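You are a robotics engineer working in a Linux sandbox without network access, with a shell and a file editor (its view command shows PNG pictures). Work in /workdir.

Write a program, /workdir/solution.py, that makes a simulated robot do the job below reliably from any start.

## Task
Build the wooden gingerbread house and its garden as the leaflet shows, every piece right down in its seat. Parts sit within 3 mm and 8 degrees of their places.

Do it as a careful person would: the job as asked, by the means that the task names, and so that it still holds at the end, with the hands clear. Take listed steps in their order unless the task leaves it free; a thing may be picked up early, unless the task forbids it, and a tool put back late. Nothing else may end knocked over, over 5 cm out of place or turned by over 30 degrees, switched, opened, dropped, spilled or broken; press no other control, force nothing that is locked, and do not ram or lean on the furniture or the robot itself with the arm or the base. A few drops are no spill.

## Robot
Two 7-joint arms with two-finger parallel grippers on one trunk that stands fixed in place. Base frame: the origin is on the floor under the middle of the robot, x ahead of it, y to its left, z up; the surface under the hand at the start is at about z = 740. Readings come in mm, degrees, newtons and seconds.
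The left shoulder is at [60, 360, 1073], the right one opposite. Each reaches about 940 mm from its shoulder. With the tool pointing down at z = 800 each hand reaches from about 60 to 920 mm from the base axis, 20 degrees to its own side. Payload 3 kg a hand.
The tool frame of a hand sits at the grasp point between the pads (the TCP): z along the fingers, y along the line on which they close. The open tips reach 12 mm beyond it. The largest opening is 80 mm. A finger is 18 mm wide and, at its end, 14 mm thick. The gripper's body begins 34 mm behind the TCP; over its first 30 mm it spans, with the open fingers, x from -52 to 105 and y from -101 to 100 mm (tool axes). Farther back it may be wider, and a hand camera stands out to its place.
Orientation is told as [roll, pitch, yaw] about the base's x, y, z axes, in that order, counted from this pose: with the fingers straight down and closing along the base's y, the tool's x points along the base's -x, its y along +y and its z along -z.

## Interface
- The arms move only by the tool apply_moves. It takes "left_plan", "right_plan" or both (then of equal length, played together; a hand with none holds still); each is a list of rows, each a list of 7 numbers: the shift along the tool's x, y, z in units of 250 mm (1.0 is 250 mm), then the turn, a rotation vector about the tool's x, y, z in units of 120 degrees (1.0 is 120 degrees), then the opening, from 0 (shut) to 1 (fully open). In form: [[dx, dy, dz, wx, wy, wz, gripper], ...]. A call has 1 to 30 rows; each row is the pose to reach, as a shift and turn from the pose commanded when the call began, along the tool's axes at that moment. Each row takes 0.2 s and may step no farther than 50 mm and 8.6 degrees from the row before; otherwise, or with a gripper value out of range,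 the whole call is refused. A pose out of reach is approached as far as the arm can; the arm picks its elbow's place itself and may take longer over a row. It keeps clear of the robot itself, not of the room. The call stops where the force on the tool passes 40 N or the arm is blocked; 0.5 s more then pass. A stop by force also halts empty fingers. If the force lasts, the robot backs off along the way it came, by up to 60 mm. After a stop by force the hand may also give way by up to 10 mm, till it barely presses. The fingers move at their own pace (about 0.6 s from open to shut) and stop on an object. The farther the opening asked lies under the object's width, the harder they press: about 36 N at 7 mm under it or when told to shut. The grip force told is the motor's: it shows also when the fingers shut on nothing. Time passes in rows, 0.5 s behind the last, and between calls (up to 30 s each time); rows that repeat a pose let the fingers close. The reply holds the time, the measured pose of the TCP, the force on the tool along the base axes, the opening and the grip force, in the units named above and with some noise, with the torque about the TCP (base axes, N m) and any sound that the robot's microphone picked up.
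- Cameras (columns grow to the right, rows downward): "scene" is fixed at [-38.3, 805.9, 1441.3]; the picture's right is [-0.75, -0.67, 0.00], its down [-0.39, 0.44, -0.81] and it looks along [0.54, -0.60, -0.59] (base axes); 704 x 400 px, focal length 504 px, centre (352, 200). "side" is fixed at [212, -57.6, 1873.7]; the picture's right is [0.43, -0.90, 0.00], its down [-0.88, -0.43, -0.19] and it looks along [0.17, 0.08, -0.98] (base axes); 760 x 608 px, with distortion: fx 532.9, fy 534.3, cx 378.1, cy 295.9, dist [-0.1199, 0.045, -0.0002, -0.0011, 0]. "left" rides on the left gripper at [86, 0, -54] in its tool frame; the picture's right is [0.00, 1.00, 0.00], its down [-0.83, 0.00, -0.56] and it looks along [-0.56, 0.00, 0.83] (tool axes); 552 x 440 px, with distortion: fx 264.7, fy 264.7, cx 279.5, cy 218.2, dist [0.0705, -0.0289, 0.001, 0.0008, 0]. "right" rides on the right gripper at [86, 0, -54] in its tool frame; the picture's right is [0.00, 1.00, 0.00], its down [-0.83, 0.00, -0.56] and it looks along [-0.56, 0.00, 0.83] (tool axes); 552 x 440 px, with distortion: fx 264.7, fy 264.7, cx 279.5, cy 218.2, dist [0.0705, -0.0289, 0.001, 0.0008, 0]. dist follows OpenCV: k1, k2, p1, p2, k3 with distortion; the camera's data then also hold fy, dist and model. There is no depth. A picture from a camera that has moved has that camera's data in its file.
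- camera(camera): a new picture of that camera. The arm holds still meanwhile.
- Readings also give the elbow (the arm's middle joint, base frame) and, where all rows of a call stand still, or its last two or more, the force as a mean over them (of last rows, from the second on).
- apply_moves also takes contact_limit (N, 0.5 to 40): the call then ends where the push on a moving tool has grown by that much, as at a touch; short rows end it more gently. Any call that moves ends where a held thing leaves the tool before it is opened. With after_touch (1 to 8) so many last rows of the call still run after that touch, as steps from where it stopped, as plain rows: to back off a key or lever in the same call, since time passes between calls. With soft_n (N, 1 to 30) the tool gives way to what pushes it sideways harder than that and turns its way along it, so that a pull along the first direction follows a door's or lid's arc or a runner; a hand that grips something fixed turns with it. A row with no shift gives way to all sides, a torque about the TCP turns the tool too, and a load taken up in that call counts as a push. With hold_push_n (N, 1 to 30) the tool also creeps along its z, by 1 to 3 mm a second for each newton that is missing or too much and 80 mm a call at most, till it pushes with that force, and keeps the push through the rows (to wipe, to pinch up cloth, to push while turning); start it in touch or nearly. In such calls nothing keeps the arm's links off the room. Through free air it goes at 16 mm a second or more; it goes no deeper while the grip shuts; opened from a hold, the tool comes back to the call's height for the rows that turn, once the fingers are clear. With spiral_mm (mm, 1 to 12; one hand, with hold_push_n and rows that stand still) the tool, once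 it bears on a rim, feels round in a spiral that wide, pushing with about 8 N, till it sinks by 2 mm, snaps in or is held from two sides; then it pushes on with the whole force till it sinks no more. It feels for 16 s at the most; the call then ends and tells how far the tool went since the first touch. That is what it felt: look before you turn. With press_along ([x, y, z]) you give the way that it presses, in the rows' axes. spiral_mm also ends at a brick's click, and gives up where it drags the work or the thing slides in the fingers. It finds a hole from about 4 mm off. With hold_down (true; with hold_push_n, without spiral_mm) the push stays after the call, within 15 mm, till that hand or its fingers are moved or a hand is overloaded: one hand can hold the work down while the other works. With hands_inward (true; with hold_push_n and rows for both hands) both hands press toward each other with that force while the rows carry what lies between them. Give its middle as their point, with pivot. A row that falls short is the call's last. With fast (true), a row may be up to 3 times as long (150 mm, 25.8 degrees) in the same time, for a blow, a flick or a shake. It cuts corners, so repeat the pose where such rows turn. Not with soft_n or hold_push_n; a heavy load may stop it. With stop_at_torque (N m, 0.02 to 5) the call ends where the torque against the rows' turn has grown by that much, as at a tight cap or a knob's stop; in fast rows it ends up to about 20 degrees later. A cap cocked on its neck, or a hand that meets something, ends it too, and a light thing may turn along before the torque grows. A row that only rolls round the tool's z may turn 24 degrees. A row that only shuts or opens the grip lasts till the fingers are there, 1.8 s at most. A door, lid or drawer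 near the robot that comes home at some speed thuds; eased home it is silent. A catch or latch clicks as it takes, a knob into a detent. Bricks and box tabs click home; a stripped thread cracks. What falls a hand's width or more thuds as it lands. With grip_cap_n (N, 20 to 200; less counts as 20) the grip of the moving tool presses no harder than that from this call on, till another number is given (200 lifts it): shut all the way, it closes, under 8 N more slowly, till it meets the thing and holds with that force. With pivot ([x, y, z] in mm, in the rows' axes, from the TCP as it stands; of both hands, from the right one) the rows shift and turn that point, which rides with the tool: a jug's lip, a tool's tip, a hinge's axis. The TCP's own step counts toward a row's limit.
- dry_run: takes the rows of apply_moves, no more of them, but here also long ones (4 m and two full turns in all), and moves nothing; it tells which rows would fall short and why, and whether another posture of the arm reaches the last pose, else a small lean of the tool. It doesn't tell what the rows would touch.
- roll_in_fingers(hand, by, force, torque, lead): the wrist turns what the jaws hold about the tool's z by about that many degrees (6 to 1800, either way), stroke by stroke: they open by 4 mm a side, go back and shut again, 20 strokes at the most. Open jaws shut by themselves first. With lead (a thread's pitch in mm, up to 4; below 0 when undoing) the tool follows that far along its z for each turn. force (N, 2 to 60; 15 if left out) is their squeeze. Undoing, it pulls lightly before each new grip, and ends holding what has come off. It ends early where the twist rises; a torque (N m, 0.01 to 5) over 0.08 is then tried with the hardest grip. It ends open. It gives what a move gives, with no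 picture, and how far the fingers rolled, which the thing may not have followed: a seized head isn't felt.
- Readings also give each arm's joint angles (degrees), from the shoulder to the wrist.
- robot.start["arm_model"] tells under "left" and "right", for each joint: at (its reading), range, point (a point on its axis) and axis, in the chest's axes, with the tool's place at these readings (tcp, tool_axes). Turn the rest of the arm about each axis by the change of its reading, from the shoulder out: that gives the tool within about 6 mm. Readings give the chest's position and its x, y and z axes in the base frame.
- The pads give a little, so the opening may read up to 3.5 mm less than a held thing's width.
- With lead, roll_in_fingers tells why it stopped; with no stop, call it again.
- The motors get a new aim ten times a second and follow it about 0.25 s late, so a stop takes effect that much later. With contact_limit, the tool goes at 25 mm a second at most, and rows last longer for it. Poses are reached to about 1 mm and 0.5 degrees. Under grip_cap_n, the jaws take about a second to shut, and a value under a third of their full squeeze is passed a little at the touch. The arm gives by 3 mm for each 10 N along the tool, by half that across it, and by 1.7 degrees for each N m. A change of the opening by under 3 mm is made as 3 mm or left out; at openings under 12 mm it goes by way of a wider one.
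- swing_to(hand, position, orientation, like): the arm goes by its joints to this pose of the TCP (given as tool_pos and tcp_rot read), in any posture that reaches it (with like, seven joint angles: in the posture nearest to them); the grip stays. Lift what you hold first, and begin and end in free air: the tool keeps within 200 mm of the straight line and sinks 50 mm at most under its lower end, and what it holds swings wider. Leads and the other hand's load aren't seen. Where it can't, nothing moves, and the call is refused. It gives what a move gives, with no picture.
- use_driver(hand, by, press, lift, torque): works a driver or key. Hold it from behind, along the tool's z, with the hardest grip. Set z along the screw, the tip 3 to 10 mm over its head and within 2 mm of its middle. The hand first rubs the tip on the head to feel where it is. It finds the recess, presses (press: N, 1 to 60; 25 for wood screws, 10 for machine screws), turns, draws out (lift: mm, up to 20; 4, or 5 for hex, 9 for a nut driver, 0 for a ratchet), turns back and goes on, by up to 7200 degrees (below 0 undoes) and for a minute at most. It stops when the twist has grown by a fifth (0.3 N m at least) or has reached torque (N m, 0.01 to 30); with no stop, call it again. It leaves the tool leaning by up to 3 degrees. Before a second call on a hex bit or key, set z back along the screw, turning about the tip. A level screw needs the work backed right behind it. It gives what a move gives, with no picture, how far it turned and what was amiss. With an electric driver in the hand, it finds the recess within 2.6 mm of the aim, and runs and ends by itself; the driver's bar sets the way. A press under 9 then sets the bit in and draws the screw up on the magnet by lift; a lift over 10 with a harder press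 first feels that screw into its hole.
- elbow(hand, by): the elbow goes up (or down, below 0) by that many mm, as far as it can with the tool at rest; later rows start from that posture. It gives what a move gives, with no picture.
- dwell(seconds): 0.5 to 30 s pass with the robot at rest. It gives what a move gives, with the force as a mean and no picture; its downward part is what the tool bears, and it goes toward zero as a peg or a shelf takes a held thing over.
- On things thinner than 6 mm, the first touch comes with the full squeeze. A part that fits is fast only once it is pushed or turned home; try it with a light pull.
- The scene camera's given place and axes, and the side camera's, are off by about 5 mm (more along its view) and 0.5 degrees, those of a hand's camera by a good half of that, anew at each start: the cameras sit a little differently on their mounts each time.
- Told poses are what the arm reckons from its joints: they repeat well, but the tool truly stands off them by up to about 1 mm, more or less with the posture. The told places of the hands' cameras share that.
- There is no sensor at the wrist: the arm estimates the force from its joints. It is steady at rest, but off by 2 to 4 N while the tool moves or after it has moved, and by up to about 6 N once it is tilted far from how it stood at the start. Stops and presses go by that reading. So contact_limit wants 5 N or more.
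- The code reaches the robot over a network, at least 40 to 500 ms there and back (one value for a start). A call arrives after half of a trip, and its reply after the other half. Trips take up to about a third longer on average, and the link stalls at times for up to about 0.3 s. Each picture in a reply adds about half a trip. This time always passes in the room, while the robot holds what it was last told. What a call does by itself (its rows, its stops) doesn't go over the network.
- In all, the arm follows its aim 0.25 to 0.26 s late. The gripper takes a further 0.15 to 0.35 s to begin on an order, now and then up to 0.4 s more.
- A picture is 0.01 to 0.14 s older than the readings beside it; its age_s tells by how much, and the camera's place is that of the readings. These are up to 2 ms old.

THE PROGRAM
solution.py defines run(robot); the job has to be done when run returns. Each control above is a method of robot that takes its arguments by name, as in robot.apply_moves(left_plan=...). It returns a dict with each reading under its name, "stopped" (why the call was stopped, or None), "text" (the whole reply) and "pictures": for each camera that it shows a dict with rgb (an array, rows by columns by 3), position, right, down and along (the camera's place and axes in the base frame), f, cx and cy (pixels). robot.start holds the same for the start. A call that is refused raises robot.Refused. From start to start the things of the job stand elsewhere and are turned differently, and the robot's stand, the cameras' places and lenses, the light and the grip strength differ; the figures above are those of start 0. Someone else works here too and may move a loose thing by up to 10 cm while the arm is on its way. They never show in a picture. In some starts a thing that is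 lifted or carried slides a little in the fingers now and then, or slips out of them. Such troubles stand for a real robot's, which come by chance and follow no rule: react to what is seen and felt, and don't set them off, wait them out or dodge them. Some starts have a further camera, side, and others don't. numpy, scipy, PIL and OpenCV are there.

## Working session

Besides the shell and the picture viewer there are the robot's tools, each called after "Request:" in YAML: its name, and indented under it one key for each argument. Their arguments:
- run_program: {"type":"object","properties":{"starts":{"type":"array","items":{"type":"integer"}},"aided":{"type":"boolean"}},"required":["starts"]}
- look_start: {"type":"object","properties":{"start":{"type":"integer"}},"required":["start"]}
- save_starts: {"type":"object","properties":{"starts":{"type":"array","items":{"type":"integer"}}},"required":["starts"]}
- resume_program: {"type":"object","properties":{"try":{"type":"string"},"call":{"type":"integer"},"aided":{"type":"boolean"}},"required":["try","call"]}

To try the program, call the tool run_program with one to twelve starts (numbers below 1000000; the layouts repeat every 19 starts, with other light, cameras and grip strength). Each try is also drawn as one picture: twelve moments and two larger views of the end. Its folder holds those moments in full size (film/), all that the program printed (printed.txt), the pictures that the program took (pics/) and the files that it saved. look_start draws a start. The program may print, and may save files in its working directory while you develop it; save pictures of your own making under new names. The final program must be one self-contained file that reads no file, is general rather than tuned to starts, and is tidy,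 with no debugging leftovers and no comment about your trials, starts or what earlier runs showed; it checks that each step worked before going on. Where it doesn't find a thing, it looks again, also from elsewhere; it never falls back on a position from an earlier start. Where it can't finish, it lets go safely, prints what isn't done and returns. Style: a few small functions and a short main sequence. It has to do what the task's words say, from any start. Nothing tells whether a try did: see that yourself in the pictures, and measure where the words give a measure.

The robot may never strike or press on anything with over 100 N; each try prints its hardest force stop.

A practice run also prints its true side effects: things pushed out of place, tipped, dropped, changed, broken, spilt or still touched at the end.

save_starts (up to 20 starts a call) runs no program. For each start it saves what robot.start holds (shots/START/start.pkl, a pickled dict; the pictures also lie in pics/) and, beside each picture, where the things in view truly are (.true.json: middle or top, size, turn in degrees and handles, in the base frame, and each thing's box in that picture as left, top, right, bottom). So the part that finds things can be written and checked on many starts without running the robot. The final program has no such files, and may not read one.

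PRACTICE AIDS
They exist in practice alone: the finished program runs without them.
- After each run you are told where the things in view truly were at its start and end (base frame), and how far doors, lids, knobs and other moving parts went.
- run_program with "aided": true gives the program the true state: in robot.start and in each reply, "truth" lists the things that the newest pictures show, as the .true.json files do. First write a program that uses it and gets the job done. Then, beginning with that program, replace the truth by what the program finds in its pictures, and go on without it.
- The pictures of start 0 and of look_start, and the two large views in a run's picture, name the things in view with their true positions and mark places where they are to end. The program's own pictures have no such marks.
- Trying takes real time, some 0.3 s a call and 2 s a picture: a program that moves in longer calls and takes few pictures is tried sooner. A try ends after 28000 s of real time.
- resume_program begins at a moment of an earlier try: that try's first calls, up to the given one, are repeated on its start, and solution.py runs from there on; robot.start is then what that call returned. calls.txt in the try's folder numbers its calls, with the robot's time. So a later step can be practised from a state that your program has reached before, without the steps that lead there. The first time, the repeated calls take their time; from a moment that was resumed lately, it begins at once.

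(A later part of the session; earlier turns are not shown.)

```bash
cd /workdir/dev; cat p3_vision.py d_debug.py
```

```text
# ---------------------------------------------------------------- pictures

def chroma(rgb):
    logs = np.log(rgb.astype(np.float32) + 12)
    return logs[..., ::2] - logs[..., 1:2]


class View:
    """A picture of a hand's camera, with the pose and the opening of that hand."""

    def __init__(self, picture, hand):
        self.hand, self.width = hand, hand.width
        self.image = cv2.GaussianBlur(picture['rgb'].astype(np.float32), (0, 0), 0.7)
        self.size = np.array(self.image.shape[1::-1])
        self.focal = np.array([picture['f'], picture['fy']], np.float32)
        self.centre = np.array([picture['cx'], picture['cy']], np.float32) - 0.5
        self.distortion = np.array(picture['dist'], np.float32)
        axes = Rotation.from_matrix(np.c_[picture['right'], picture['down'], picture['along']]).as_matrix()
        self.tool = hand.offset @ pose(picture['position'], axes) @ inverse(MOUNT)

    @property
    def camera(self):
        return self.tool @ self.hand.mount

    def colours(self):
        """For each pixel and colour, 100 for a match down to -100 for none."""
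        tints = chroma(self.image) - self.hand.tint.astype(np.float32)
        offs = [np.linalg.norm(tints - row[:2], axis=2) / row[2] for row in CHROMAS.astype(np.float32)]
        return np.dstack([(200 / (1 + off ** 4) - 100).astype(np.int8) for off in [*offs, self.image.max(2) / 80]])

    def grain(self):
        """For each pixel, a complex number with twice the angle of its gradient, and a size of 1 at a clear edge."""
        slopes = cv2.Sobel(self.image, -1, 1, 0, scale=1 / 8) + 1j * cv2.Sobel(self.image, -1, 0, 1, scale=1 / 8)
        grain = (slopes ** 2).sum(2) / ((np.abs(slopes) ** 2).sum(2) + 40)
        return cv2.GaussianBlur(grain.real, (0, 0), 1) + 1j * cv2.GaussianBlur(grain.imag, (0, 0), 1)

    def project(self, points):
        """Pixels of points in the camera's frame."""
        depth = np.maximum(points[..., 2], 1e-3)
        x, y = np.clip(points[..., 0] / depth, -1.6, 1.6), np.clip(points[..., 1] / depth, -1.6, 1.6)
        k1, k2, p1, p2, k3 = self.distortion
        r2 = x * x + y * y
        radial = 1 + r2 * (k1 + r2 * (k2 + r2 * k3))
        bent = np.stack([x * radial + 2 * p1 * x * y + p2 * (r2 + 2 * x * x),
                         y * radial + 2 * p2 * x * y + p1 * (r2 + 2 * y * y)], -1)
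        return (bent * self.focal + self.centre).astype(np.float32)

    def rays(self, pixels):
        """The directions in the base frame that the pixels look along, each 1 mm deep."""
        flat = cv2.undistortPoints(((pixels - self.centre) / self.focal)[:, None], np.eye(3), self.distortion)[:, 0]
        return np.c_[flat, np.ones(len(flat))] @ self.camera[:3, :3].T

    def meet(self, pixels, height):
        """The points at this height that the pixels show."""
        rays, eye = self.rays(pixels), self.camera[:3, 3]
        return eye + rays * ((height - eye[2]) / np.minimum(rays[:, 2], -1e-3))[:, None]

    def framed(self, pixels, border=4):
        return ((pixels > border) & (pixels < self.size - 1 - border)).all(-1)

    def entries(self, points, others, fingers=True):
        """For each of the other things and the hand's parts, how far along the way to each point it is met."""
        hand = [(FINGER, self.tool @ frame) for frame in finger_frames(self.width)] + [(PALM_FACE, self.tool)]
        shares = [np.ones(len(points))]
        for solids, frame, margin in [(*o, -0.15) for o in others] + [(*o, 0.7) for o in hand * fingers]:
            shares.append(solids.entry((inverse(frame) @ self.camera)[:3, 3], apply(inverse(frame), points), margin))
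        return np.array(shares)

    def shows(self, points, others=(), fingers=True):
        """Tells which points lie in the picture, clear of the hand and of other things."""
        seen = self.framed(self.project(apply(inverse(self.camera), points)))
        seen[seen] = self.entries(points[seen], others, fingers).min(0) >= 1
        return seen


class Evidence:
    """A view together with what the known things hide in it and what they account for."""

    def __init__(self, view, others=(), fingers=True):
        self.view = view
        grid = np.stack(np.meshgrid(*[np.arange(1.5, size + 2, 4) for size in view.size]), -1)
        shares = view.entries(view.camera[:3, 3] + 2000 * view.rays(grid.reshape(-1, 2)), others, fingers)
        self.depth = 2000 * shares.min(0).reshape(grid.shape[:2])
        nearest = shares.argmin(0).reshape(grid.shape[:2])
        self.colour = np.array([-1] + [shape.colour for shape, _ in others] + [-1] * 3)[nearest]
        self.printed = np.isin(nearest, [k for k, (shape, _) in enumerate(others, 1) if shape is SHAPES['leaflet']])
        known = np.kron(self.printed, np.ones((4, 4), np.uint8))[:view.size[1], :view.size[0]].copy()
        for shape, frame in others:
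            at, seen, _ = self.sample(apply(inverse(view.camera) @ frame, shape.edges[facing_edges(shape, frame, view)]))
            known[at[0][seen], at[1][seen]] = 1
        self.known_edges = cv2.dilate(known, np.ones((5, 5)))
        fresh = view.grain * (1 - np.float32(0.85) * self.known_edges)
        real, imaginary = (cv2.GaussianBlur(half, (0, 0), 4)[2::4, 2::4] for half in (fresh.real, fresh.imag))
        self.haze = (real + 1j * imaginary) / (np.hypot(real, imaginary) + 0.15)

    def sample(self, points):
        """The rows and columns of points in the camera's frame, whether they show, and whether a thing hides them."""
        pixels = self.view.project(points)
        column, row = np.moveaxis(np.clip(pixels + 0.5, 0, self.view.size - 1).astype(int), -1, 0)
        depth = self.depth[row // 4, column // 4]
        framed, clear = self.view.framed(pixels), points[..., 2] < depth + 6
        return (row, column), framed & clear, framed & ~clear & (depth > 110)

    def colour_match(self, at, colours):
        match = self.view.colours[(*at, colours)] / np.float32(100)
        coarse = at[0] // 4, at[1] // 4
        return np.where((self.colour[coarse] == colours) | self.printed[coarse], np.minimum(match, 0.3), match)

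    def grain(self, at, rough):
        if rough:
            return self.haze[at[0] // 4, at[1] // 4]
        return self.view.grain[at] * (1 - np.float32(0.7) * self.known_edges[at])

    def edge_spots(self, colour, count):
        """Pixels at random on unexplained edges of this colour, and for each another one along the edge."""
        tinted = cv2.dilate(np.uint8(self.view.colours[..., colour] > 0), np.ones((3, 3))) > 0
        rows, columns = np.nonzero(tinted & (np.abs(self.view.grain) > 0.35) & (self.known_edges == 0))
        spots = np.c_[columns, rows][self.depth[rows // 4, columns // 4] > 110]
        spots = np.r_[spots, [self.view.size // 2]]
        _, cells, crowds = np.unique(spots // 48 @ (1, 99), return_inverse=True, return_counts=True)
        spots = RANDOM.choice(spots, count, p=crowds[cells] ** -0.5 / (crowds ** 0.5).sum())
        along = 1j * np.sqrt(self.view.grain[spots[:, 1], spots[:, 0]]) * RANDOM.choice([-3, 3], count)
        return spots, spots + np.c_[along.real, along.imag]


# ---------------------------------------------------------------- fitting shapes to edges

def facing_edges(shape, frame, view):
    """Numbers of the shape's edge points that are turned toward the camera or lie on the outline."""
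    rays = unit(shape.edges - (inverse(frame) @ view.camera)[:3, 3])
    left, right = dot(shape.left, rays), dot(shape.right, rays)
    sharp = (dot(shape.left, shape.right) < 0.85) | (shape.signs != 0)
    facing = np.minimum(left, right) < np.where(shape.signs != 0, -0.25, 0)
    return np.flatnonzero(np.where(sharp, facing & (np.abs(dot(shape.tangents, rays)) < 0.97), left * right < 0))


def visible_edges(shape, frame, view, others=()):
    index = facing_edges(shape, frame, view)
    return index[view.shows(apply(frame, shape.edges[index]), [(shape, frame), *others], shape is not PADS)]


def match_edges(shape, frame, view, index, reach):
    """Looks across each edge point for the picture's edge, up to reach pixels away.

    Gives the points and their cross directions in the shape's frame, the mm to a pixel,
    the offsets found in pixels and a weight for each.
    """
    to_camera = inverse(view.camera) @ frame
    points, sums = shape.edges[index], shape.left[index] + shape.right[index]
    rays = unit(points - inverse(to_camera)[:3, 3])
    smooth = (dot(shape.left, shape.right)[index] >= 0.85) & (shape.signs[index] == 0)
    across = unit(np.where(smooth[:, None], sums - rays * dot(sums, rays)[:, None], np.cross(rays, shape.tangents[index])))
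    seen = apply(to_camera, points)
    pixels = view.project(seen)
    stride = view.project(seen + 0.2 * across @ to_camera[:3, :3].T) - pixels
    scale = 0.2 / (np.linalg.norm(stride, axis=1) + 1e-9)
    offsets = np.arange(-reach - 1, reach + 1.1, 0.5, dtype=np.float32)
    maps = pixels[:, None] + unit(stride)[:, None] * offsets[:, None]
    profile = cv2.remap(view.image, maps.astype(np.float32), None, cv2.INTER_CUBIC, borderMode=cv2.BORDER_REPLICATE)
    change = profile[:, 2:] - profile[:, :-2]
    slope = np.linalg.norm(change, axis=2)
    before, peak, after = slope[:, :-2], slope[:, 1:-1], slope[:, 2:]
    allowed = (peak >= before) & (peak > after) & (shape.signs[index, None] * change[:, 1:-1].sum(2) <= 0)
    strength = peak ** 2 / (peak ** 2 + 8.0 ** 2) * allowed
    strongest = np.argmax(strength * peak ** 0.25 * np.exp(-(offsets[2:-2] / reach) ** 2), axis=1)
    at = np.arange(len(strongest)), strongest
    fraction = (after[at] - before[at]) / (2 * (2 * peak[at] - before[at] - after[at]) + 1e-6)
    return points, across, scale, offsets[2:-2][strongest] + 0.5 * np.clip(fraction, -1, 1), strength[at]


def edge_equations(shape, frame, view, index, reach):
    """Weighted linear equations for the twist, in the shape's frame, that lays its edges on the picture's."""
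    points, across, scale, offsets, strength = match_edges(shape, frame, view, index, reach)
    noise = 0.3 + 0.25 * reach
    weight = np.sqrt(strength / (1 + (offsets / (0.35 * reach)) ** 2) ** 2 * np.minimum(1, shape.steps[index] / scale / 3)) / noise
    rows = np.c_[across, np.radians(np.cross(points, across))] / scale[:, None]
    return rows * weight[:, None], offsets * weight, strength * (np.abs(offsets) < 1.2)


def adjoint(frame):
    """Turns a twist told in this frame into the same twist told in the outer one."""
    rotation = frame[:3, :3]
    return np.block([[rotation, np.radians(np.cross(frame[:3, 3], rotation.T).T)], [np.zeros((3, 3)), rotation]])


def fit(shape, guess, views, spread, axes=None, others=(), reaches=(6, 6, 4, 3, 2, 1.5, 1.5, 1.5), start=None):
    """Fits a shape's pose to the edges in the views.

    The pose may differ from the guess by about spread: three shifts and three turns, told in the frame
    axes. Gives the pose and the share of the shape's edges that were found.
    """
    axes = pose(apply(guess, shape.middle)) if axes is None else axes
    six = np.zeros(6) if start is None else twist(inverse(axes) @ start @ inverse(guess) @ axes)
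    for turn_number, reach in enumerate(reaches):
        frame = axes @ untwist(six) @ inverse(axes) @ guess
        if turn_number % 3 == 0:
            indices = [visible_edges(shape, frame, view, others) for view in views]
        parts = [edge_equations(shape, frame, view, index, reach) for view, index in zip(views, indices) if len(index) > 3]
        if not parts:
            return guess, 0.0
        rows, values, found = map(np.concatenate, zip(*parts))
        rows = rows @ adjoint(inverse(frame) @ axes @ shift(*six[:3]))
        prior = 1 / np.square(spread)
        six = six + np.linalg.solve(rows.T @ rows + np.diag(prior), rows.T @ values - prior * six)
    return axes @ untwist(six) @ inverse(axes) @ guess, found.sum() / (len(found) + 8)


def best(results):
    """Of results that each hold a pose and its score, the one with the highest score."""
    return max(results, key=lambda result: result[1])


# ---------------------------------------------------------------- searching for shapes

def jittered(frames, pivot, spread, count):
    """Copies of the poses, each shifted and turned at random about that point of it."""
    frames = np.repeat(frames, count, axis=0)
    six = RANDOM.normal(size=(len(frames), 6)) * spread * (np.arange(len(frames)) % count > 0)[:, None]
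    pivots = frames[:, :3, :3] @ pivot + frames[:, :3, 3]
    frames[:, :3, :3] = Rotation.from_rotvec(six[:, 3:], degrees=True).as_matrix() @ frames[:, :3, :3]
    frames[:, :3, 3] = pivots + six[:, :3] - frames[:, :3, :3] @ pivot
    return frames


def likeness(shape, frames, evidence, detail=90, rough=False):
    """How well the shape's colours and edges match the evidence, at each of many poses: 2.5 at best."""
    if len(frames) * detail > 60000:
        return np.concatenate([likeness(shape, half, evidence, detail, rough) for half in np.array_split(frames, 2)])
    faces = np.linspace(0, len(shape.points) - 1, detail).astype(int)
    edges = np.linspace(0, len(shape.edges) - 1, 2 * detail).astype(int)
    sharp = (dot(shape.left, shape.right)[edges] < 0.85) | (shape.signs[edges] != 0)
    sums = np.zeros((4, len(frames)))
    for shown in evidence:
        view = shown.view
        local = (inverse(view.camera) @ frames).astype(np.float32)
        near = view.framed(view.project(local[:, :3, :3] @ shape.middle + local[:, :3, 3]), -shape.radius / 2)
        rotations, origins = local[near, :3, :3].transpose(0, 2, 1), local[near, None, :3, 3]

        def turned(vectors):
            return vectors.astype(np.float32) @ rotations

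        points = turned(shape.points[faces]) + origins
        at, seen, hidden = shown.sample(points)
        weight = np.maximum(-dot(points, turned(shape.normals[faces])) / np.abs(points[..., 2] + 1e-3), 0)
        sums[:2, near] += dot(weight, seen * shown.colour_match(at, shape.colours[faces])), dot(weight, seen + 0.6 * hidden)
        points, tangents = turned(shape.edges[edges]) + origins, turned(shape.tangents[edges])
        at, seen, hidden = shown.sample(points)
        left, right = dot(points, turned(shape.left[edges])) < 0, dot(points, turned(shape.right[edges])) < 0
        weight = np.where(left != right, 1, 0.5 * (sharp & left))
        along = tangents[..., :2] * points[..., 2:] - points[..., :2] * tangents[..., 2:]
        doubled = (along[..., 0] - 1j * along[..., 1]) ** 2
        match = -(shown.grain(at, rough) * doubled).real / (np.abs(doubled) + 1e-6)
        sums[2:, near] += dot(weight, seen * match), dot(weight, seen + 0.6 * hidden)
    return sums[0] / (sums[1] + detail / 16) + 1.5 * sums[2] / (sums[3] + detail / 9)


def climb(shape, frames, evidence, spread, keep=40, rounds=6):
    """Improves the likeliest of many poses by ever smaller random steps; gives them best first."""
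    frames = frames[np.argsort(-likeness(shape, frames, evidence, 14, spread[0] > 3))[:40 * keep]]
    frames = frames[np.argsort(-likeness(shape, frames, evidence, 45, spread[0] > 3))]
    cells = np.c_[(frames[:, :3, :3] @ shape.middle + frames[:, :3, 3]) / (4 * spread[0]), 3 * frames[:, 2, 2]]
    frames = frames[np.sort(np.unique(np.c_[cells.round(), np.arange(len(frames)) % 2], axis=0, return_index=True)[1])[:keep]]
    for scale in np.geomspace(1, 0.1, rounds):
        brood = jittered(frames, shape.middle, scale * np.asarray(spread), 16)
        scores = likeness(shape, brood, evidence, 60, scale * spread[0] > 2).reshape(-1, 16)
        order = np.argsort(-scores.max(1))[:max(8, int(keep * (0.2 + scale)))]
        frames = brood[16 * order + scores.argmax(1)[order]]
    return frames


def placed(rotations, points, where):
    """Poses with these rotations that bring the points to where they are seen."""
    frames = np.tile(pose(), (len(rotations), 1, 1))
    frames[:, :3, :3], frames[:, :3, 3] = rotations, where - dot(rotations, points[:, None])
    return frames


def resting_guesses(shape, rest, shown, count):
    """Poses at random in which the shape, resting as told, lays one of its level edges on an edge of its colour."""
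    picks = RANDOM.choice(np.flatnonzero(np.abs(shape.tangents @ rest[2, :3]) < 0.2), count)
    points, tangents = apply(rest, shape.edges[picks]), shape.tangents[picks] @ rest[:3, :3].T
    here, ahead = (shown.view.meet(pixels, points[:, 2]) for pixels in shown.edge_spots(shape.colour, count))
    yaws = np.arctan2(*(ahead - here).T[1::-1]) - np.arctan2(tangents[:, 1], tangents[:, 0])
    return placed(Rotation.from_rotvec(yaws[:, None] * Z).as_matrix(), points, here) @ rest


def tumbled_guesses(shape, shown, count):
    """Poses at random in which the shape, turned anyhow, lays one of its edges on an edge of its colour."""
    picks = RANDOM.choice(np.flatnonzero(shape.signs == 0), count)
    spots, ahead = shown.edge_spots(shape.colour, count)
    normals = unit(np.cross(shown.view.rays(spots), shown.view.rays(ahead)))
    rotations = Rotation.from_quat(RANDOM.normal(size=(count, 4)))
    tangents = rotations.apply(shape.tangents[picks])
    aligned = Rotation.from_rotvec(unit(np.cross(normals, tangents)) * np.arcsin(dot(normals, tangents))[:, None])
    rotations = (aligned * rotations).as_matrix()
    levels = TABLE_Z + np.where(RANDOM.random(count) < 0.2, RANDOM.uniform(0, 140, count), RANDOM.choice([0, DECK], count))
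    heights = levels + dot(rotations[:, 2], shape.edges[picks]) - (rotations[:, 2] @ shape.corners.T).min(1)
    return placed(rotations, shape.edges[picks], shown.view.meet(spots, heights))


def calibrate(hand, views, shape, guess):
    """Refines where the hand's camera sits, from the pads and from a deck seen from many sides; gives the deck's pose."""
    spread = np.r_[[5, 5, 5, 0.5, 0.5, 0.5], [9, 9, 1, 0.03, 0.03, 3], [0.3, 0.3, 0.3, 0.03, 0.03, 0.03] * len(views)]
    errors, mount = np.zeros(len(spread)), hand.mount
    for reach in (8, 6, 4, 3, 2, 1.5, 1.5, 1.5):
        matrix, vector, sixes = np.diag(spread ** -2.0), -errors / spread ** 2, errors.reshape(-1, 6)
        for k, view in enumerate(map(copy.copy, views), 2):
            view.tool = view.tool @ untwist(sixes[k])
            for target, frame in ((shape, guess @ untwist(sixes[1])), (PADS, view.tool)):
                index = visible_edges(target, frame, view)
                if len(index) > 10:
                    rows, values, _ = edge_equations(target, frame, view, index, reach)
                    full = np.zeros((len(rows), len(sixes), 6))
                    full[:, 0] = -rows @ adjoint(inverse(frame) @ view.tool)
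                    if target is shape:
                        full[:, 1], full[:, k] = rows, full[:, 0]
                    full, weight = full.reshape(len(rows), -1), 1 if target is shape else 2 / len(views)
                    matrix, vector = matrix + weight * full.T @ full, vector + weight * full.T @ values
        errors = errors + np.linalg.solve(matrix, vector)
        hand.mount = untwist(errors[:6]) @ mount
    return guess @ untwist(errors[6:12])


def find_pads(hand, views):
    """Finds roughly where the hand's camera sits, from the pads of the open fingers; also the table's tint."""
    tints = np.concatenate([chroma(view.image[:280:4, ::4]).reshape(-1, 2) for view in views])
    blueness = tints[:, 1] - tints[:, 0]
    hand.tint = np.median(tints[blueness > np.percentile(blueness, 92) - 0.12], axis=0)
    view = copy.copy(views[0])
    view.image = np.mean([other.image for other in views], axis=0)
    guesses = jittered(view.tool[None], np.zeros(3), [5, 5, 5, 0, 0, 0], 3000)
    frames = climb(PADS, guesses, [Evidence(view, fingers=False)], [1.5, 1.5, 1.5, 0, 0, 0], 20)
    hand.mount = inverse(frames[0]) @ view.camera


def table_bounds(views):
    """The least and the greatest x and y at which the views show the table's top."""
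    points = []
    for view in views:
        plain = np.linalg.norm(chroma(view.image[::4, ::4]) - view.hand.tint, axis=2) < 0.07
        pixels = 4 * np.argwhere(cv2.erode(plain.astype(np.uint8), np.ones((3, 3))))[:, ::-1]
        points += [view.meet(pixels, TABLE_Z)[:, :2]] if len(pixels) else []
    return np.percentile(np.concatenate(points), [0.2, 99.8], axis=0)




# ---- debugging harness
import pickle, time, traceback, os
np.set_printoptions(precision=2, suppress=True, linewidth=200, legacy='1.25')
_LOG = []; _STATE = {'n': 0, 't': 0, 'pic': 0}
def note(*a, views=None, show=None, others=()):
    tag = ''
    if views is not None:
        _STATE['n'] += 1; tag = f" #{_STATE['n']}"
        try:
            v = max(views, key=lambda v: len(visible_edges(*show[0], v, others))) if len(views) > 2 else views[-1]
            im = cv2.resize(v.image[:, :, ::-1].astype(np.uint8), None, fx=2, fy=2, interpolation=cv2.INTER_CUBIC)
            for shape, T in show:
                idx = visible_edges(shape, T, v, others)
                if len(idx):
                    px = v.project(apply(inverse(v.camera) @ T, shape.edges[idx])); _, _, _, off, st = match_edges(shape, T, v, idx, 1.5)
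                    for p, o, s in zip(px, off, st):
                        cv2.circle(im, (int((p[0] + .5) * 16 - 4), int((p[1] + .5) * 16 - 4)), 7, (0, 255, 0) if abs(o) < 1 and s > .4 else (255, 0, 255), -1, cv2.LINE_AA, 3)
            cv2.imwrite(f"ov{_STATE['n']:04d}.jpg", im[::-1, ::-1], [1, 88])
        except Exception as e: tag += f' ({e})'
    with open('log.txt', 'a') as f: print(f"{_STATE['t']:.0f}s c{len(_LOG)} p{_STATE['pic']}", *[round(float(x), 2) if isinstance(x, (float, np.floating)) else x for x in a], tag, file=f)
RESUME = None; OFFSET = 0; DROP = {}; STOP_AT = None; _RND = np.random.default_rng()
def _all(site): return site.things + site.seats + site.stores + site.lost
def state_of(site):
    everything = _all(site)
    everything += [t.place for t in site.things if t.place and t.place not in everything]
    ix = lambda t: None if t is None else t.side if isinstance(t, Hand) else everything.index(t)
    return dict(n=(len(site.things), len(site.seats), len(site.stores), len(site.lost)), bounds=site.bounds, failures=site.failures,
                things=[(t.kind, t.local, ix(t.carrier), t.depth, ix(t.place) if t not in site.lost else None) for t in everything],
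                loads=[(ix(h.load), h.grip and vars(h.grip)) for h in site.hands],
                hands=[{k: getattr(h, k) for k in ('mount', 'tint', 'offset', 'bias', 'opening', 'reading', 'width', 'joints')} for h in site.hands])
def dump_state(site):
    _STATE['site'] = site
    if STOP_AT and site.seats and empty_seats(site)[0].kind == STOP_AT: raise SystemError('practice ends here')
    pickle.dump(state_of(site), open(f'state{len(_LOG):04d}.pkl', 'wb'))
def restore(site, st):
    ts = [Thing(k, l, None, d) for k, l, c, d, p in st['things']]
    for t, (k, l, c, d, p) in zip(ts, st['things']):
        t.carrier = None if c is None else site.hands[c == 'right'] if isinstance(c, str) else ts[c]; t.place = None if p is None else ts[p]
    a, b, c, d = (*st['n'], 0)[:4]; site.things, site.seats, site.stores = ts[:a], ts[a:a + b], ts[a + b:a + b + c]; site.bounds = st['bounds']
    site.lost = ts[a + b + c:a + b + c + d]; site.failures = st.get('failures', [])
    site.decks = {t.kind: t for t in site.things if t.kind in STOCK}
    for h, d in zip(site.hands, st['hands']): vars(h).update(d); h.commanded = h.reading
    for h, (l, g) in zip(site.hands, st.get('loads', [])): h.load = None if l is None else ts[l]; h.grip = g and Grip(**g); h.hold = h.load and h.load.local
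    return site
def load_state(site):
    if RESUME:
        import base64; return restore(site, pickle.loads(base64.b64decode(RESUME)))
class _Spy:
    def __init__(s, robot): s.r = robot; s.start = robot.start; s.Refused = robot.Refused
    def drop(s, name, k):
        for h in _STATE['site'].hands if 'site' in _STATE and name == 'apply_moves' and len(k) == 1 else ():
            rows = k.get(h.side + '_plan')
            if not h.load: _STATE[h.side] = False
            if rows and h.load and len(rows) >= 8 and not _STATE.get(h.side):
                _STATE[h.side] = True
                if DROP.get(h.load.kind, 0) > 0 and _RND.random() < 0.7:
                    DROP[h.load.kind] -= 1; n = int(_RND.integers(1, len(rows) - 2))
                    rows = [row[:6] + [min(1, (h.width + 6) / 80) if i >= n - 2 else row[6]] for i, row in enumerate(rows[:n + 2])]
                    s.r.apply_moves(**{h.side + '_plan': rows}); r = s.r.apply_moves(**{h.side + '_plan': [[0.] * 7] * 3})
                    note('PRACTICE DROP', h.load.kind, n, r[h.side + '_tool_pos'])
                    return {**r, 'stopped': 'the held thing left the tool'}
    def __getattr__(s, name):
        def call(**k):
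            r = s.drop(name, k) or getattr(s.r, name)(**k); _STATE['t'] = r.get('t', _STATE['t'])
            q = dict(r)
            if name == 'camera':
                _STATE['pic'] += 1
                q['pictures'] = {c: {**p, 'rgb': cv2.imencode('.png', p['rgb'])[1]} for c, p in r['pictures'].items()}
            _LOG.append((name, k, q))
            with open('replies.pkl', 'ab') as f: pickle.dump(_LOG[-1], f)
            _LOG[-1] = None
            if r.get('stopped') and 'as was asked' not in r['stopped'] or 'out of reach' in r['text'] or 'fall short' in r['text']:
                note('  stop', name, (r.get('stopped') or [l for l in r['text'].split('\n') if 'reach' in l or 'short' in l][0])[:130], *[r.get(x[:-5] + '_ft_force') for x in k if x.endswith('_plan')])
            if 'spiral_mm' in k: note('  spiral', r['text'][:400].replace('\n', ' | '))
            snd = [l for l in r['text'].split('\n') if 'sound' in l.lower() or 'heard' in l.lower()]
            snd += [l for l in r['text'].split('\n') if 'leant' in l]
            if snd: note('  sound', snd)
            return r
        return call
_run = run
def run(robot):
    t = time.time(); pickle.dump(robot.start, open('start.pkl', 'wb'))
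    try: _run(_Spy(robot))
    except Exception: note(traceback.format_exc()); print(traceback.format_exc()[-600:])
    import resource; note('END cpu', time.process_time(), 'wall', time.time() - t, 'rss', resource.getrusage(resource.RUSAGE_SELF).ru_maxrss // 1024)
```

```bash
cd /workdir/dev; cat p5_plan.py
```

```text
# ---------------------------------------------------------------- things and grips

class Thing:
    """A deck, a part or a place for a part, with its pose relative to whatever carries it."""

    def __init__(self, kind, local, carrier=None, depth=0.0):
        self.kind, self.shape, self.local, self.carrier = kind, SHAPES[kind], local, carrier
        self.depth = depth          # of a place: how far a part sinks into it
        self.place = None           # of a part: the place that it is in
        self.urgent = False         # of a part: others have been taken down to get at it

    @property
    def frame(self):
        return self.carrier.frame @ self.local if self.carrier else self.local

    @property
    def middle(self):
        return apply(self.frame, self.shape.middle)

    def put(self, frame, carrier):
        self.carrier, self.local = carrier, inverse(carrier.frame) @ frame if carrier else frame

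    @property
    def way_out(self):
        """The direction in which a part leaves this place, or the place that it is in."""
        return unit((self.place or self).frame[:3, 2] + Z) if (self.place or self).depth else Z


def nearest_twin(kind, frame, reference):
    """Of the poses in which a part looks the same, the one that is turned least from the reference."""
    return max((frame @ twin for twin in SYMMETRIES[kind]), key=lambda twin: np.trace(twin[:3, :3].T @ reference[:3, :3]))


@dataclasses.dataclass(eq=False)
class Grip:
    frame: np.ndarray           # the tool's pose in the part's frame
    width: float
    cost: float = 0.0
    play: float = 0.25          # degrees by which the part may lean between the pads


SPARE = 8.0                     # by which the fingers open wider than a part
SHORT = 3.0                     # by which a part may be let fall into a spare hole
ROUGH = 20.0                    # the play of a grip in which the part's pose is not known


def upright_grips(width, z, tilts, xs=(0,), yaw=0, floor=-99, play=0.25, cost=0):
    """Grips from above on an upright part, leaning about the line on which the fingers close; the tips stay above the floor."""
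    result = []
    for x, tilt in itertools.product(xs, tilts):
        tips = 12 * np.cos(np.radians(tilt)) + 9.3 * abs(np.sin(np.radians(tilt)))
        frame = turn(Z, yaw) @ shift(x, 0, max(z, floor + 1.5 + tips)) @ turn(Y, tilt) @ DOWN
        result.append(Grip(frame, width, cost + (x / 20) ** 2, play))
    return result


LEANS = (-50, -40, -25, -10, 0, 10, 25, 40, 50)
TILTS = (-50, -40, -33, -28, -15, 0, 15, 30, 40, 45, 49, 55, 62)
UPRIGHT_GRIPS = {
    'post': upright_grips(20, 59, LEANS),
    'wall': upright_grips(6, 81, (-35, -25, -15, 0, 15, 25, 35), (-26, -13, 0, 13, 26)),
    'gable': upright_grips(6, 108, LEANS[1:-1]) + upright_grips(6, 104, LEANS[1:-1], (-24, 24)),
    'beam': upright_grips(14, 13, LEANS[1:-1], (-20, 0, 20), 90) + upright_grips(14, 13, LEANS, (-40, 40), 90),
    'roof': [grip for yaw in range(0, 180, 30) for grip in upright_grips(18, 0, range(-30, 31, 15), yaw=yaw, floor=6, play=2)],
    'chimney': upright_grips(24, 30, LEANS),
    'lollipop': upright_grips(10, 67, LEANS),
    'gumdrop': upright_grips(18, 0, (-43, -40, -37, -20, 0, 20, 40, 55), floor=0),
    'fence': upright_grips(56, 18, LEANS, yaw=90) + upright_grips(6, 22, LEANS)
    + upright_grips(56, 29, range(-35, 36, 7), yaw=90, cost=3)}


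def pinches(axis, width, *points):
    """Lines on which the fingers can close on a part, each as (point, direction, width), with their twins."""
    lines = [(np.array(point, float), np.array(axis, float)) for point in points]
    lines += [(point * (-1, -1, 1), axis * (-1, -1, 1)) for point, axis in lines if point[0] or point[1]]
    return [(point, axis, width) for point, axis in lines]


PINCHES = {
    'post': pinches(Y, 20, (0, 0, 59), (0, 0, 35), (0, 0, 12)),
    'wall': pinches(Y, 6, (0, 0, 77), (28, 0, 77), (30, 0, 43), (28, 0, 10), (0, 0, 10))
    + pinches(X, 79, (0, 0, 72), (0, 0, 43), (0, 0, 15)),
    'gable': pinches(Y, 6, (0, 0, 108), (24, 0, 104), (50, 0, 86), (76, 0, 79), (39, 0, 36), (38, 0, 10), (0, 0, 10))
    + pinches((0.3, 0, 0.954), 22, (64, 0, 79.6)),
    'beam': pinches(X, 14, (0, 0, 10), (0, 40, 10)) + pinches(Z, 26, (0, 0, 7), (0, 25, 7)),
    'roof': [pinch for yaw in range(0, 180, 30) for pinch in pinches(turn(Z, yaw)[:3, 0], 18, (0, 0, 17))]
    + pinches(X, 60, (0, 0, -3), (0, 25, -3)) + pinches(Z, 6, (0, 52, 3), (30, 52, 3), (-30, 52, 3))
    + pinches(Z, 12, (24, 25, 0), (24, -25, 0)),
    'chimney': pinches(Y, 24, (0, 0, 29)) + pinches(Y, 20, (0, 0, 12)) + pinches(Y, 7, (0, 0, -7)) + pinches(Z, 46, (0, 0, 12)),
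    'lollipop': pinches(Y, 10, (0, 0, 65)) + pinches(X, 34, (0, 0, 63)) + pinches(X, 7, (0, 0, 25)) + pinches(Y, 7, (0, 0, 25)),
    'gumdrop': pinches(Y, 18, (0, 0, 7), (0, 0, 12)) + pinches(Y, 8, (0, 0, -10)) + pinches(Z, 32, (0, 0, 4)),
    'fence': pinches(Y, 6, (0, 0, 14), (18, 0, 14)) + pinches(X, 56, (0, 0, 18), (0, 0, 8))}


@functools.cache
def fingers(opening):
    return Solids([apply(frame, hull.points) for frame in finger_frames(opening) for hull in FINGER.hulls])


def pinch_poses(line, toward):
    """The two poses of the tool that close on this line and point as nearly as they can toward that direction."""
    point, axis = line
    along = unit(toward - axis * (toward @ axis))
    return [pose(point, np.c_[np.cross(axis, along), axis, along]) @ half for half in HALF_TURNS]


def drawn_back(tool, width, room):
    """Draws the tool back, so that it grips nearer to a corner of the pads, till the tips are clear; also tells how far."""
    corner = np.array([-7.9 * np.clip(4 * tool[2, 0], -1, 1), 0, 10.4])
    for share in (0, 0.3, 0.5, 0.6, 0.7, 0.8, 0.9, 0.95, 1):
        if room.clearance(fingers(width + SPARE), tool @ shift(*-share * corner), 3) > (1.6 if share < 0.85 else 0.75):
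            return tool @ shift(*-share * corner), share
    return None, 1


def fitted_grips(kind, frame, room):
    """Grips on a part that lies in this pose."""
    result = []
    twin = frame @ min(SYMMETRIES[kind], key=lambda twin: abs((frame @ twin)[2, 1]).round(2))
    for point, axis, width in PINCHES[kind]:
        line = apply(twin, point), twin[:3, :3] @ axis
        for upright, tilt in itertools.product(pinch_poses(line, -Z) if abs(line[1][2]) < 0.8 else [], TILTS):
            tool, share = drawn_back(upright @ turn(Y, tilt), width, room)
            if tool is not None:
                result.append(Grip(inverse(frame) @ tool, width, 1 + share + 2 * (width > 70), 2))
    return result


def rough_grips(part, room, bearing):
    """Grips from all sides across a part, which turns somehow as the fingers close on it."""
    cloud, result = apply(part.frame, part.shape.cloud), []
    points = np.unique([part.shape.middle] + [point for point, _, _ in PINCHES[part.kind]], axis=0)
    for point, yaw, tilt in itertools.product(apply(part.frame, points), range(0, 360, 15), (-30, 0, 25, 45)):
        tool = pose(point, bearing[:3, :3]) @ turn(Z, yaw) @ turn(Y, tilt) @ DOWN
        local = apply(inverse(tool), cloud)
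        span = local[(np.abs(local[:, 0]) < 13) & (local[:, 2] < 14), 1]
        width = int(np.ptp(span)) + 2
        tool, share = drawn_back(tool @ shift(y=(span.min() + span.max()) / 2), width, room) if width < 72 else (None, 1)
        if tool is not None:
            lever = np.linalg.norm((point - part.middle)[:2])
            result.append(Grip(inverse(part.frame) @ tool, width, share + width / 12 + lever / 25, ROUGH))
    return result


@functools.cache
def usual_grips(kind):
    """The grips for a part that stands, and those for one that lies on the table."""
    lying = [shift(z=TABLE_Z) @ rest for rest in RESTS[kind] if abs(rest[2, 2]) < 0.5]
    return UPRIGHT_GRIPS[kind] + [grip for frame in lying for grip in fitted_grips(kind, frame, Room([(SHAPES[kind], frame)]))]


# ---------------------------------------------------------------- free ways

class Room:
    """What a hand has to keep clear of: the table, and shapes each with its pose."""

    def __init__(self, solids):
        self.cloud = np.concatenate([np.zeros((1, 3))] + [apply(frame, shape.cloud) for shape, frame in solids]).T.astype(np.float32)
        self.flats = [(shape, inverse(frame)) for shape, frame in solids if shape in map(SHAPES.get, FIXTURES)]

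    def clearance(self, solids, frame, enough=16):
        corners = apply(frame, solids.corners)
        low, high = corners.min(0) - enough, corners.max(0) + enough
        near = self.cloud[:, ((self.cloud > low[:, None]) & (self.cloud < high[:, None])).all(0)].T
        near = apply(inverse(frame), near)
        near = near[((near > solids.corners.min(0) - enough) & (near < solids.corners.max(0) + enough)).all(1)]
        return min(corners[:, 2].min() - TABLE_Z, solids.distances(near).min(initial=enough),
                   *[shape.distances(apply(to_shape, corners)).min() for shape, to_shape in self.flats])

    def crowding(self, tools, width, margin):
        """The cost of passing through these poses with open fingers; infinite where the palm lacks that margin."""
        palm, tips = 12, 3.5
        for tool in tools:
            palm = min(palm, self.clearance(PALM, tool, max(palm, 0)))
            tips = min(tips, self.clearance(fingers(width + SPARE), tool, tips))
            if palm < margin or tips < 0.7:
                return np.inf
        return ((12 - palm) / 4) ** 2 + ((3.5 - tips) / 1.8) ** 2


def slides_off(tool, way_out):
    """Tells whether open fingers can leave a part in this direction."""
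    return abs(tool[:3, 1] @ way_out) < 0.1 and tool[:3, 2] @ way_out < -0.4


def backed(tool, distance, way_out):
    """The pose this far along the way by which an open hand comes to a part and leaves it."""
    back = 0 if slides_off(tool, way_out) else min(distance, 25)
    return shift(*(distance - back) * way_out) @ tool @ shift(z=-back)


def strain(margins):
    return np.where(margins > 2, (np.maximum(20 - margins, 0) / 9) ** 2, np.inf)


def route(hand, room, end, load=None, start=None):
    """Poses that lead the hand to the end, with its load (a shape and its pose) over whatever stands on the way.

    Every joint turns the direct way.
    """
    start, first = (hand.frame, hand.joints) if start is None else (start, hand.chain.solve(start[None])[0][0])
    six, last = twist(inverse(start) @ end), hand.chain.solve(end[None])[0][0]
    count = int(max(np.linalg.norm(six[:3]) / 33, np.linalg.norm(six[3:]) / 6.5, np.abs(last - first).max() / 9)) + 2
    angles = np.linspace(first, last, count)
    across = np.array([start, *hand.chain.forward(angles)[0][1:-1], end])
    across[:, 2, 3] = np.linspace(start[2, 3], end[2, 3], count)
    movers = [(PALM, pose()), (fingers(round(max(hand.width, hand.opening))), pose())] + [load] * bool(load)

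    def free_height(tool, joints):
        bodies = [(solids, tool @ local) for solids, local in movers] + [(WRIST, hand.chain.wrist(tool, joints))]
        return tool[2, 3] + next((lift for lift in np.arange(0, 1170 - tool[2, 3], 12)
                                  if all(room.clearance(solids, shift(z=lift) @ frame) >= 15 for solids, frame in bodies)), 0)

    heights = maximum_filter1d(list(map(free_height, across, angles)), 3)
    across[:, 2, 3] = np.minimum(np.maximum.accumulate(heights), np.maximum.accumulate(heights[::-1])[::-1])
    return [*across, end]


def sampled(poses, count=10):
    return [poses[k] for k in np.linspace(0, len(poses) - 1, count).astype(int)]


def viewpoint(point, distance, yaw, pitch):
    """The tool's pose at which its camera looks at the point."""
    tool = turn(Z, yaw) @ turn(Y, pitch) @ DOWN
    return shift(*(point - apply(tool @ MOUNT, distance * Z))) @ tool


# ---------------------------------------------------------------- planning how a part gets to its place

Way = collections.namedtuple('Way', 'cost twin out')    # the twin turns the part's frame for a grip; out is the way to leave
Leg = collections.namedtuple('Leg', 'cost hand grip start place end taker', defaults=[None])
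HEIGHTS = (0, 10, 25, 45, 70, 100)


def ways_to_hold(site, place, holds, solids):
    """For each of these pairs of a hand and a grip, the best way to hold a part at this place, if there is one."""
    room, result = Room(solids), {}
    near = Room([*solids, (place.shape, place.frame)])
    loose = place in site.things and not place.place
    frames = shift(z=SHORT * (place in site.stores)) @ place.frame @ np.array(SYMMETRIES[place.kind])

    @functools.cache
    def snags(out):
        return min(room.clearance(place.shape, shift(*height * np.array(out)) @ place.frame, 1) for height in HEIGHTS[2:]) < -1.5

    @functools.cache
    def best_way(grip, number):
        twin, tool, ways = SYMMETRIES[place.kind][number], frames[number] @ grip.frame, []
        for extra, out in ((0, place.way_out), (0.5, -tool[:3, 2]))[:1 + (loose and tool[2, 2] > -0.98)]:
            cost = near.crowding([backed(tool, height, out) for height in HEIGHTS], grip.width, site.margin)
            if cost < np.inf and not slides_off(tool, out):
                cost = max(cost, room.crowding([shift(*height * out) @ tool for height in HEIGHTS], grip.width, site.margin))
            cost += extra + 8 * (cost < np.inf and loose and snags(tuple(out.round(1))))
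            ways.append(Way(cost + 4 * sum(np.abs(twist(inverse(tool) @ failed)).max() < 9 for failed in site.failures), twin, out))
        return min(ways, key=lambda way: way.cost)

    @functools.cache
    def above_ground(grip):
        tools = frames[:1 if grip.play == ROUGH else None] @ grip.frame
        corners = np.r_[PALM.corners, fingers(grip.width + SPARE).corners] @ tools[:, :3, :3].transpose(0, 2, 1) + tools[:, None, :3, 3]
        heights = corners[..., 2] - site.level_at(corners.reshape(-1, 3)).reshape(len(tools), -1)
        free = (heights.min(1) > 0.7) & (tools[:, 2, 2] < 0.1) & (tools[:, 2, 3] - 207 * tools[:, 2, 2] > TABLE_Z + 110)
        return [(grip, number, tools[number]) for number in np.flatnonzero(free)]

    for hand in site.hands:
        cases = [case for holder, grip in holds if holder is hand for case in above_ground(grip)]
        if not cases:
            continue
        tools = np.array([tool for _, _, tool in cases])
        joints, margins = hand.chain.solve(tools)
        costs = (np.degrees(np.arccos(np.minimum(-tools[:, 2, 2], 1))) / 30) ** 2 + strain(margins)
        for k in np.argsort(costs):
            grip, number, tool = cases[k]
            least = result[hand, grip].cost if (hand, grip) in result else np.inf
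            if costs[k] < least and costs[k] + best_way(grip, number).cost < least:
                gap = room.clearance(WRIST, hand.chain.wrist(tool, joints[k]), 40)
                cost = costs[k] + best_way(grip, number).cost + ((40 - gap) / 12) ** 2
                if gap > 4 + site.margin and cost < least:
                    result[hand, grip] = best_way(grip, number)._replace(cost=cost)
    return result


def ways_to_pick(site, part, solids, rough=False):
    if part.carrier in site.hands:
        held = dataclasses.replace(part.carrier.grip, frame=inverse(part.local), cost=0)
        return {(part.carrier, held): Way(0, pose(), Z)} if rough or held.play < ROUGH else {}
    grips = UPRIGHT_GRIPS[part.kind] if part.frame[2, 2] > 0.5 else []
    if not part.place:
        room = Room([*solids, (part.shape, part.frame)])
        grips = rough_grips(part, room, site.decks['board'].frame) if rough else grips + fitted_grips(part.kind, part.frame, room)
    return ways_to_hold(site, part, list(itertools.product(site.hands, grips)), solids)


def spare_holes(site, kind):
    return [place for place in site.stores if place.kind == kind and site.is_empty(place)]


def steady_rests(kind):
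    return [rest for rest in RESTS[kind] if rest[2, 2] > 0.9] if kind == 'roof' else \
        [rest for rest in RESTS[kind] if abs(rest[2, 2]) < 0.5 or rest[2, 2] > 0.9 and kind == 'beam']


def lowered(shape, frame, points):
    """The shape turned as in this pose, over the origin and with the lowest of these points at z = 0."""
    frame = pose(rotation=frame[:3, :3]) @ shift(*-shape.middle)
    return shift(z=-apply(frame, points)[:, 2].min()) @ frame


def spare_spots(site, kind, rests, solids, count):
    """Poses just above free spots of the table, in which a part rests in one of these ways; the roomiest first."""
    room, spots = Room(solids), []
    for x, y in RANDOM.uniform((site.bounds[0, 0] + 40, -450), (700, 450), (40 * count, 2)):
        frame = shift(x, y, TABLE_Z + 2) @ turn(Z, RANDOM.uniform(0, 360)) @ rests[RANDOM.integers(len(rests))]
        corners = apply(frame, SHAPES[kind].corners)[:, :2]
        if len(spots) < 3 * count and (corners > site.bounds[0] + 35).all() and (corners < site.bounds[1] - 35).all():
            if room.clearance(SHAPES[kind], shift(z=18) @ frame, 20) >= 19.9:
                spots.append((room.clearance(SHAPES[kind], shift(z=60) @ frame, 62), Thing(kind, frame)))
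    return [spot for _, spot in sorted(spots, key=lambda pair: -pair[0])[:count]]


def hands_apart(giver, taker):
    """Tells whether two hands with these grips can come to a part and leave it without touching each other."""
    other = inverse(giver.frame) @ taker.frame
    if np.linalg.norm(other[:3, 3]) < 22 or other[2, 2] > 0.3:
        return False
    room = Room([(shape, shift(z=1500) @ frame) for shape, frame in hand_bodies(giver.width + SPARE)])
    return all(room.clearance(solids, shift(z=1500 + leave) @ other @ shift(z=-come)) > gap
               for come, leave in ((0, 0), (30, 0), (70, 0), (0, 30), (0, 70))
               for solids, gap in ((PALM, 14), (fingers(taker.width + SPARE), 5)))


def meeting(room, giver, giver_grip, taker, taker_grip, shape):
    """A pose in the air at which both hands reach a part with these grips, and its cost."""
    count = 3000
    frames = placed(Rotation.random(count, RANDOM).as_matrix(), np.tile(shape.middle, (count, 1)),
                    RANDOM.uniform((380, -200, 900), (640, 200, 1080), (count, 3)))
    ends = [(hand, frames @ grip.frame) for hand, grip in ((giver, giver_grip), (taker, taker_grip))]
    costs = sum(4 * np.maximum(tools[:, 2, 2] + 0.5, 0) ** 2 + 4 * np.maximum(hand.sign * tools[:, 1, 2] + 0.4, 0) ** 2
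                for hand, tools in ends) + (frames[:, 2, 3] - 900) / 100
    picks = np.argsort(costs)[:120]
    costs = costs[picks] + sum(strain(hand.chain.solve(tools[picks] @ shift(z=-40))[1] - 5) for hand, tools in ends)
    for cost, k in sorted(zip(costs, picks))[:30]:
        if cost < np.inf and all(room.clearance(solids, frame, 40) >= 40 for solids, frame in
                                 [(shape, frames[k])] + [(PALM, tools[k] @ shift(z=-back)) for _, tools in ends for back in (0, 80)]):
            if all(room.clearance(WRIST, hand.chain.wrist(tools[k], hand.chain.solve(tools[k][None])[0][0]), 30) >= 30
                   for hand, tools in ends):
                return frames[k], cost
    return None, np.inf


def handovers(part, start, onward, solids, count=5):
    """Legs at whose end the other hand takes the part."""
    pairs = [(way.cost + grip.cost + cost + 10, hand, grip, way, taker, Grip(twin @ taken.frame, taken.width, 0, taken.play))
             for (hand, grip), way in start.items() for (taker, taken), cost in onward.items() if taker is not hand
             for twin in SYMMETRIES[part.kind][::len(SYMMETRIES[part.kind]) // 5 + 1]]
    pairs.sort(key=lambda pair: pair[0] + 3 * (pair[2].frame[:3, 2] @ pair[5].frame[:3, 2]))
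    room, legs = Room(solids), []
    for cost, hand, grip, way, taker, taken in itertools.islice((p for p in pairs[:4000] if hands_apart(p[2], p[5])), 3 * count):
        frame, extra = meeting(room, hand, grip, taker, taken, part.shape) if len(legs) < count else (None, np.inf)
        if frame is not None:
            legs.append(Leg(cost + extra, hand, grip, way, Thing(part.kind, frame), Way(0, pose(), Z), (taker, taken)))
    return legs


def plan(site, part, goal):
    """The first leg of the easiest way to the goal: direct, or by way of a spare hole, a free spot or the other hand."""
    solids, kind = site.solids(part), part.kind
    start, onward, legs = ways_to_pick(site, part, solids), {}, []

    def consider(place, grips):
        ways = ways_to_hold(site, place, {*start, *onward, *itertools.product(site.hands, grips)}, solids)
        beyond = 0 if place is goal else 6 + min((ways[hold].cost + onward[hold] for hold in ways if hold in onward), default=np.inf)
        for (hand, grip), way in ways.items() if beyond < np.inf else ():
            cost = way.cost + grip.cost + beyond
            onward[hand, grip] = min(cost, onward.get((hand, grip), np.inf))
            if (hand, grip) in start:
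                legs.append(Leg(cost + start[hand, grip].cost, hand, grip, start[hand, grip], place, way))

    holes = [place for place in spare_holes(site, kind) if place is not goal]
    for places, grips, margin in (([goal], UPRIGHT_GRIPS[kind], 10), (holes, UPRIGHT_GRIPS[kind], 22), ([goal, *holes[:2]], usual_grips(kind), 22)):
        for place in places if start else ():
            consider(place, grips)
        if not onward:
            return None
        if leg := first_in_reach(site, part, legs, min(onward.values()) + margin):
            return leg
    for place in spare_spots(site, kind, steady_rests(kind), solids, 24):
        if len({leg.place for leg in legs if not leg.place.depth}) < 4:
            consider(place, [])
    return first_in_reach(site, part, legs + handovers(part, start, onward, solids), np.inf)


def plan_away(site, part, holes=True):
    """A leg that just takes a part to a spare hole or a free spot; failing all else with a rough grip, and turned as it is."""
    solids, kind = site.solids(part), part.kind
    anyhow = [[lowered(part.shape, part.frame, part.shape.corners)]] * (not part.place)
    if part.carrier in site.hands:
        tips = apply(inverse(part.local), fingers(OPEN).corners)
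        anyhow.append([lowered(part.shape, DOWN @ part.local, np.r_[part.shape.corners, tips])])
    for rough in (False, True)[:1 if part.place else 2]:
        start = ways_to_pick(site, part, solids, rough)
        start = dict(sorted(start.items(), key=lambda item: item[1].cost + item[0][1].cost)[:40])
        for rests in ([None] * holes + [steady_rests(kind)]) * (not rough) + anyhow if start else ():
            places = spare_spots(site, kind, rests, solids, 10) if rests else spare_holes(site, kind)
            legs = [Leg(start[hand, grip].cost + grip.cost + way.cost, hand, grip, start[hand, grip], place, way)
                    for place in places for (hand, grip), way in ways_to_hold(site, place, start, solids).items()]
            if leg := first_in_reach(site, part, legs, np.inf):
                return leg
    return None


def first_in_reach(site, part, legs, limit):
    """The cheapest leg under the limit that the robot says it can follow; those that it cannot are taken off the list."""
    legs.sort(key=lambda leg: leg.cost)
    for leg in [leg for leg in legs[:25] if leg.cost < limit]:
        hand, poses, room = leg.hand, [], Room(site.solids(part))
        site.park(site.other(hand))
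        for place, way, load in ((part, leg.start, None), (leg.place, leg.end, (part.shape, inverse(leg.grip.frame))))[part.carrier is hand:]:
            tool = place.frame @ way.twin @ leg.grip.frame
            above = shift(*(max(place.depth, 25) + 55) * way.out) @ tool
            poses += sampled(route(hand, room, above, load, poses[-1] if poses else None)[:-1]) + [tool, above]
        if hand.reaches(poses):
            return leg
        del legs[0]
    return None
```

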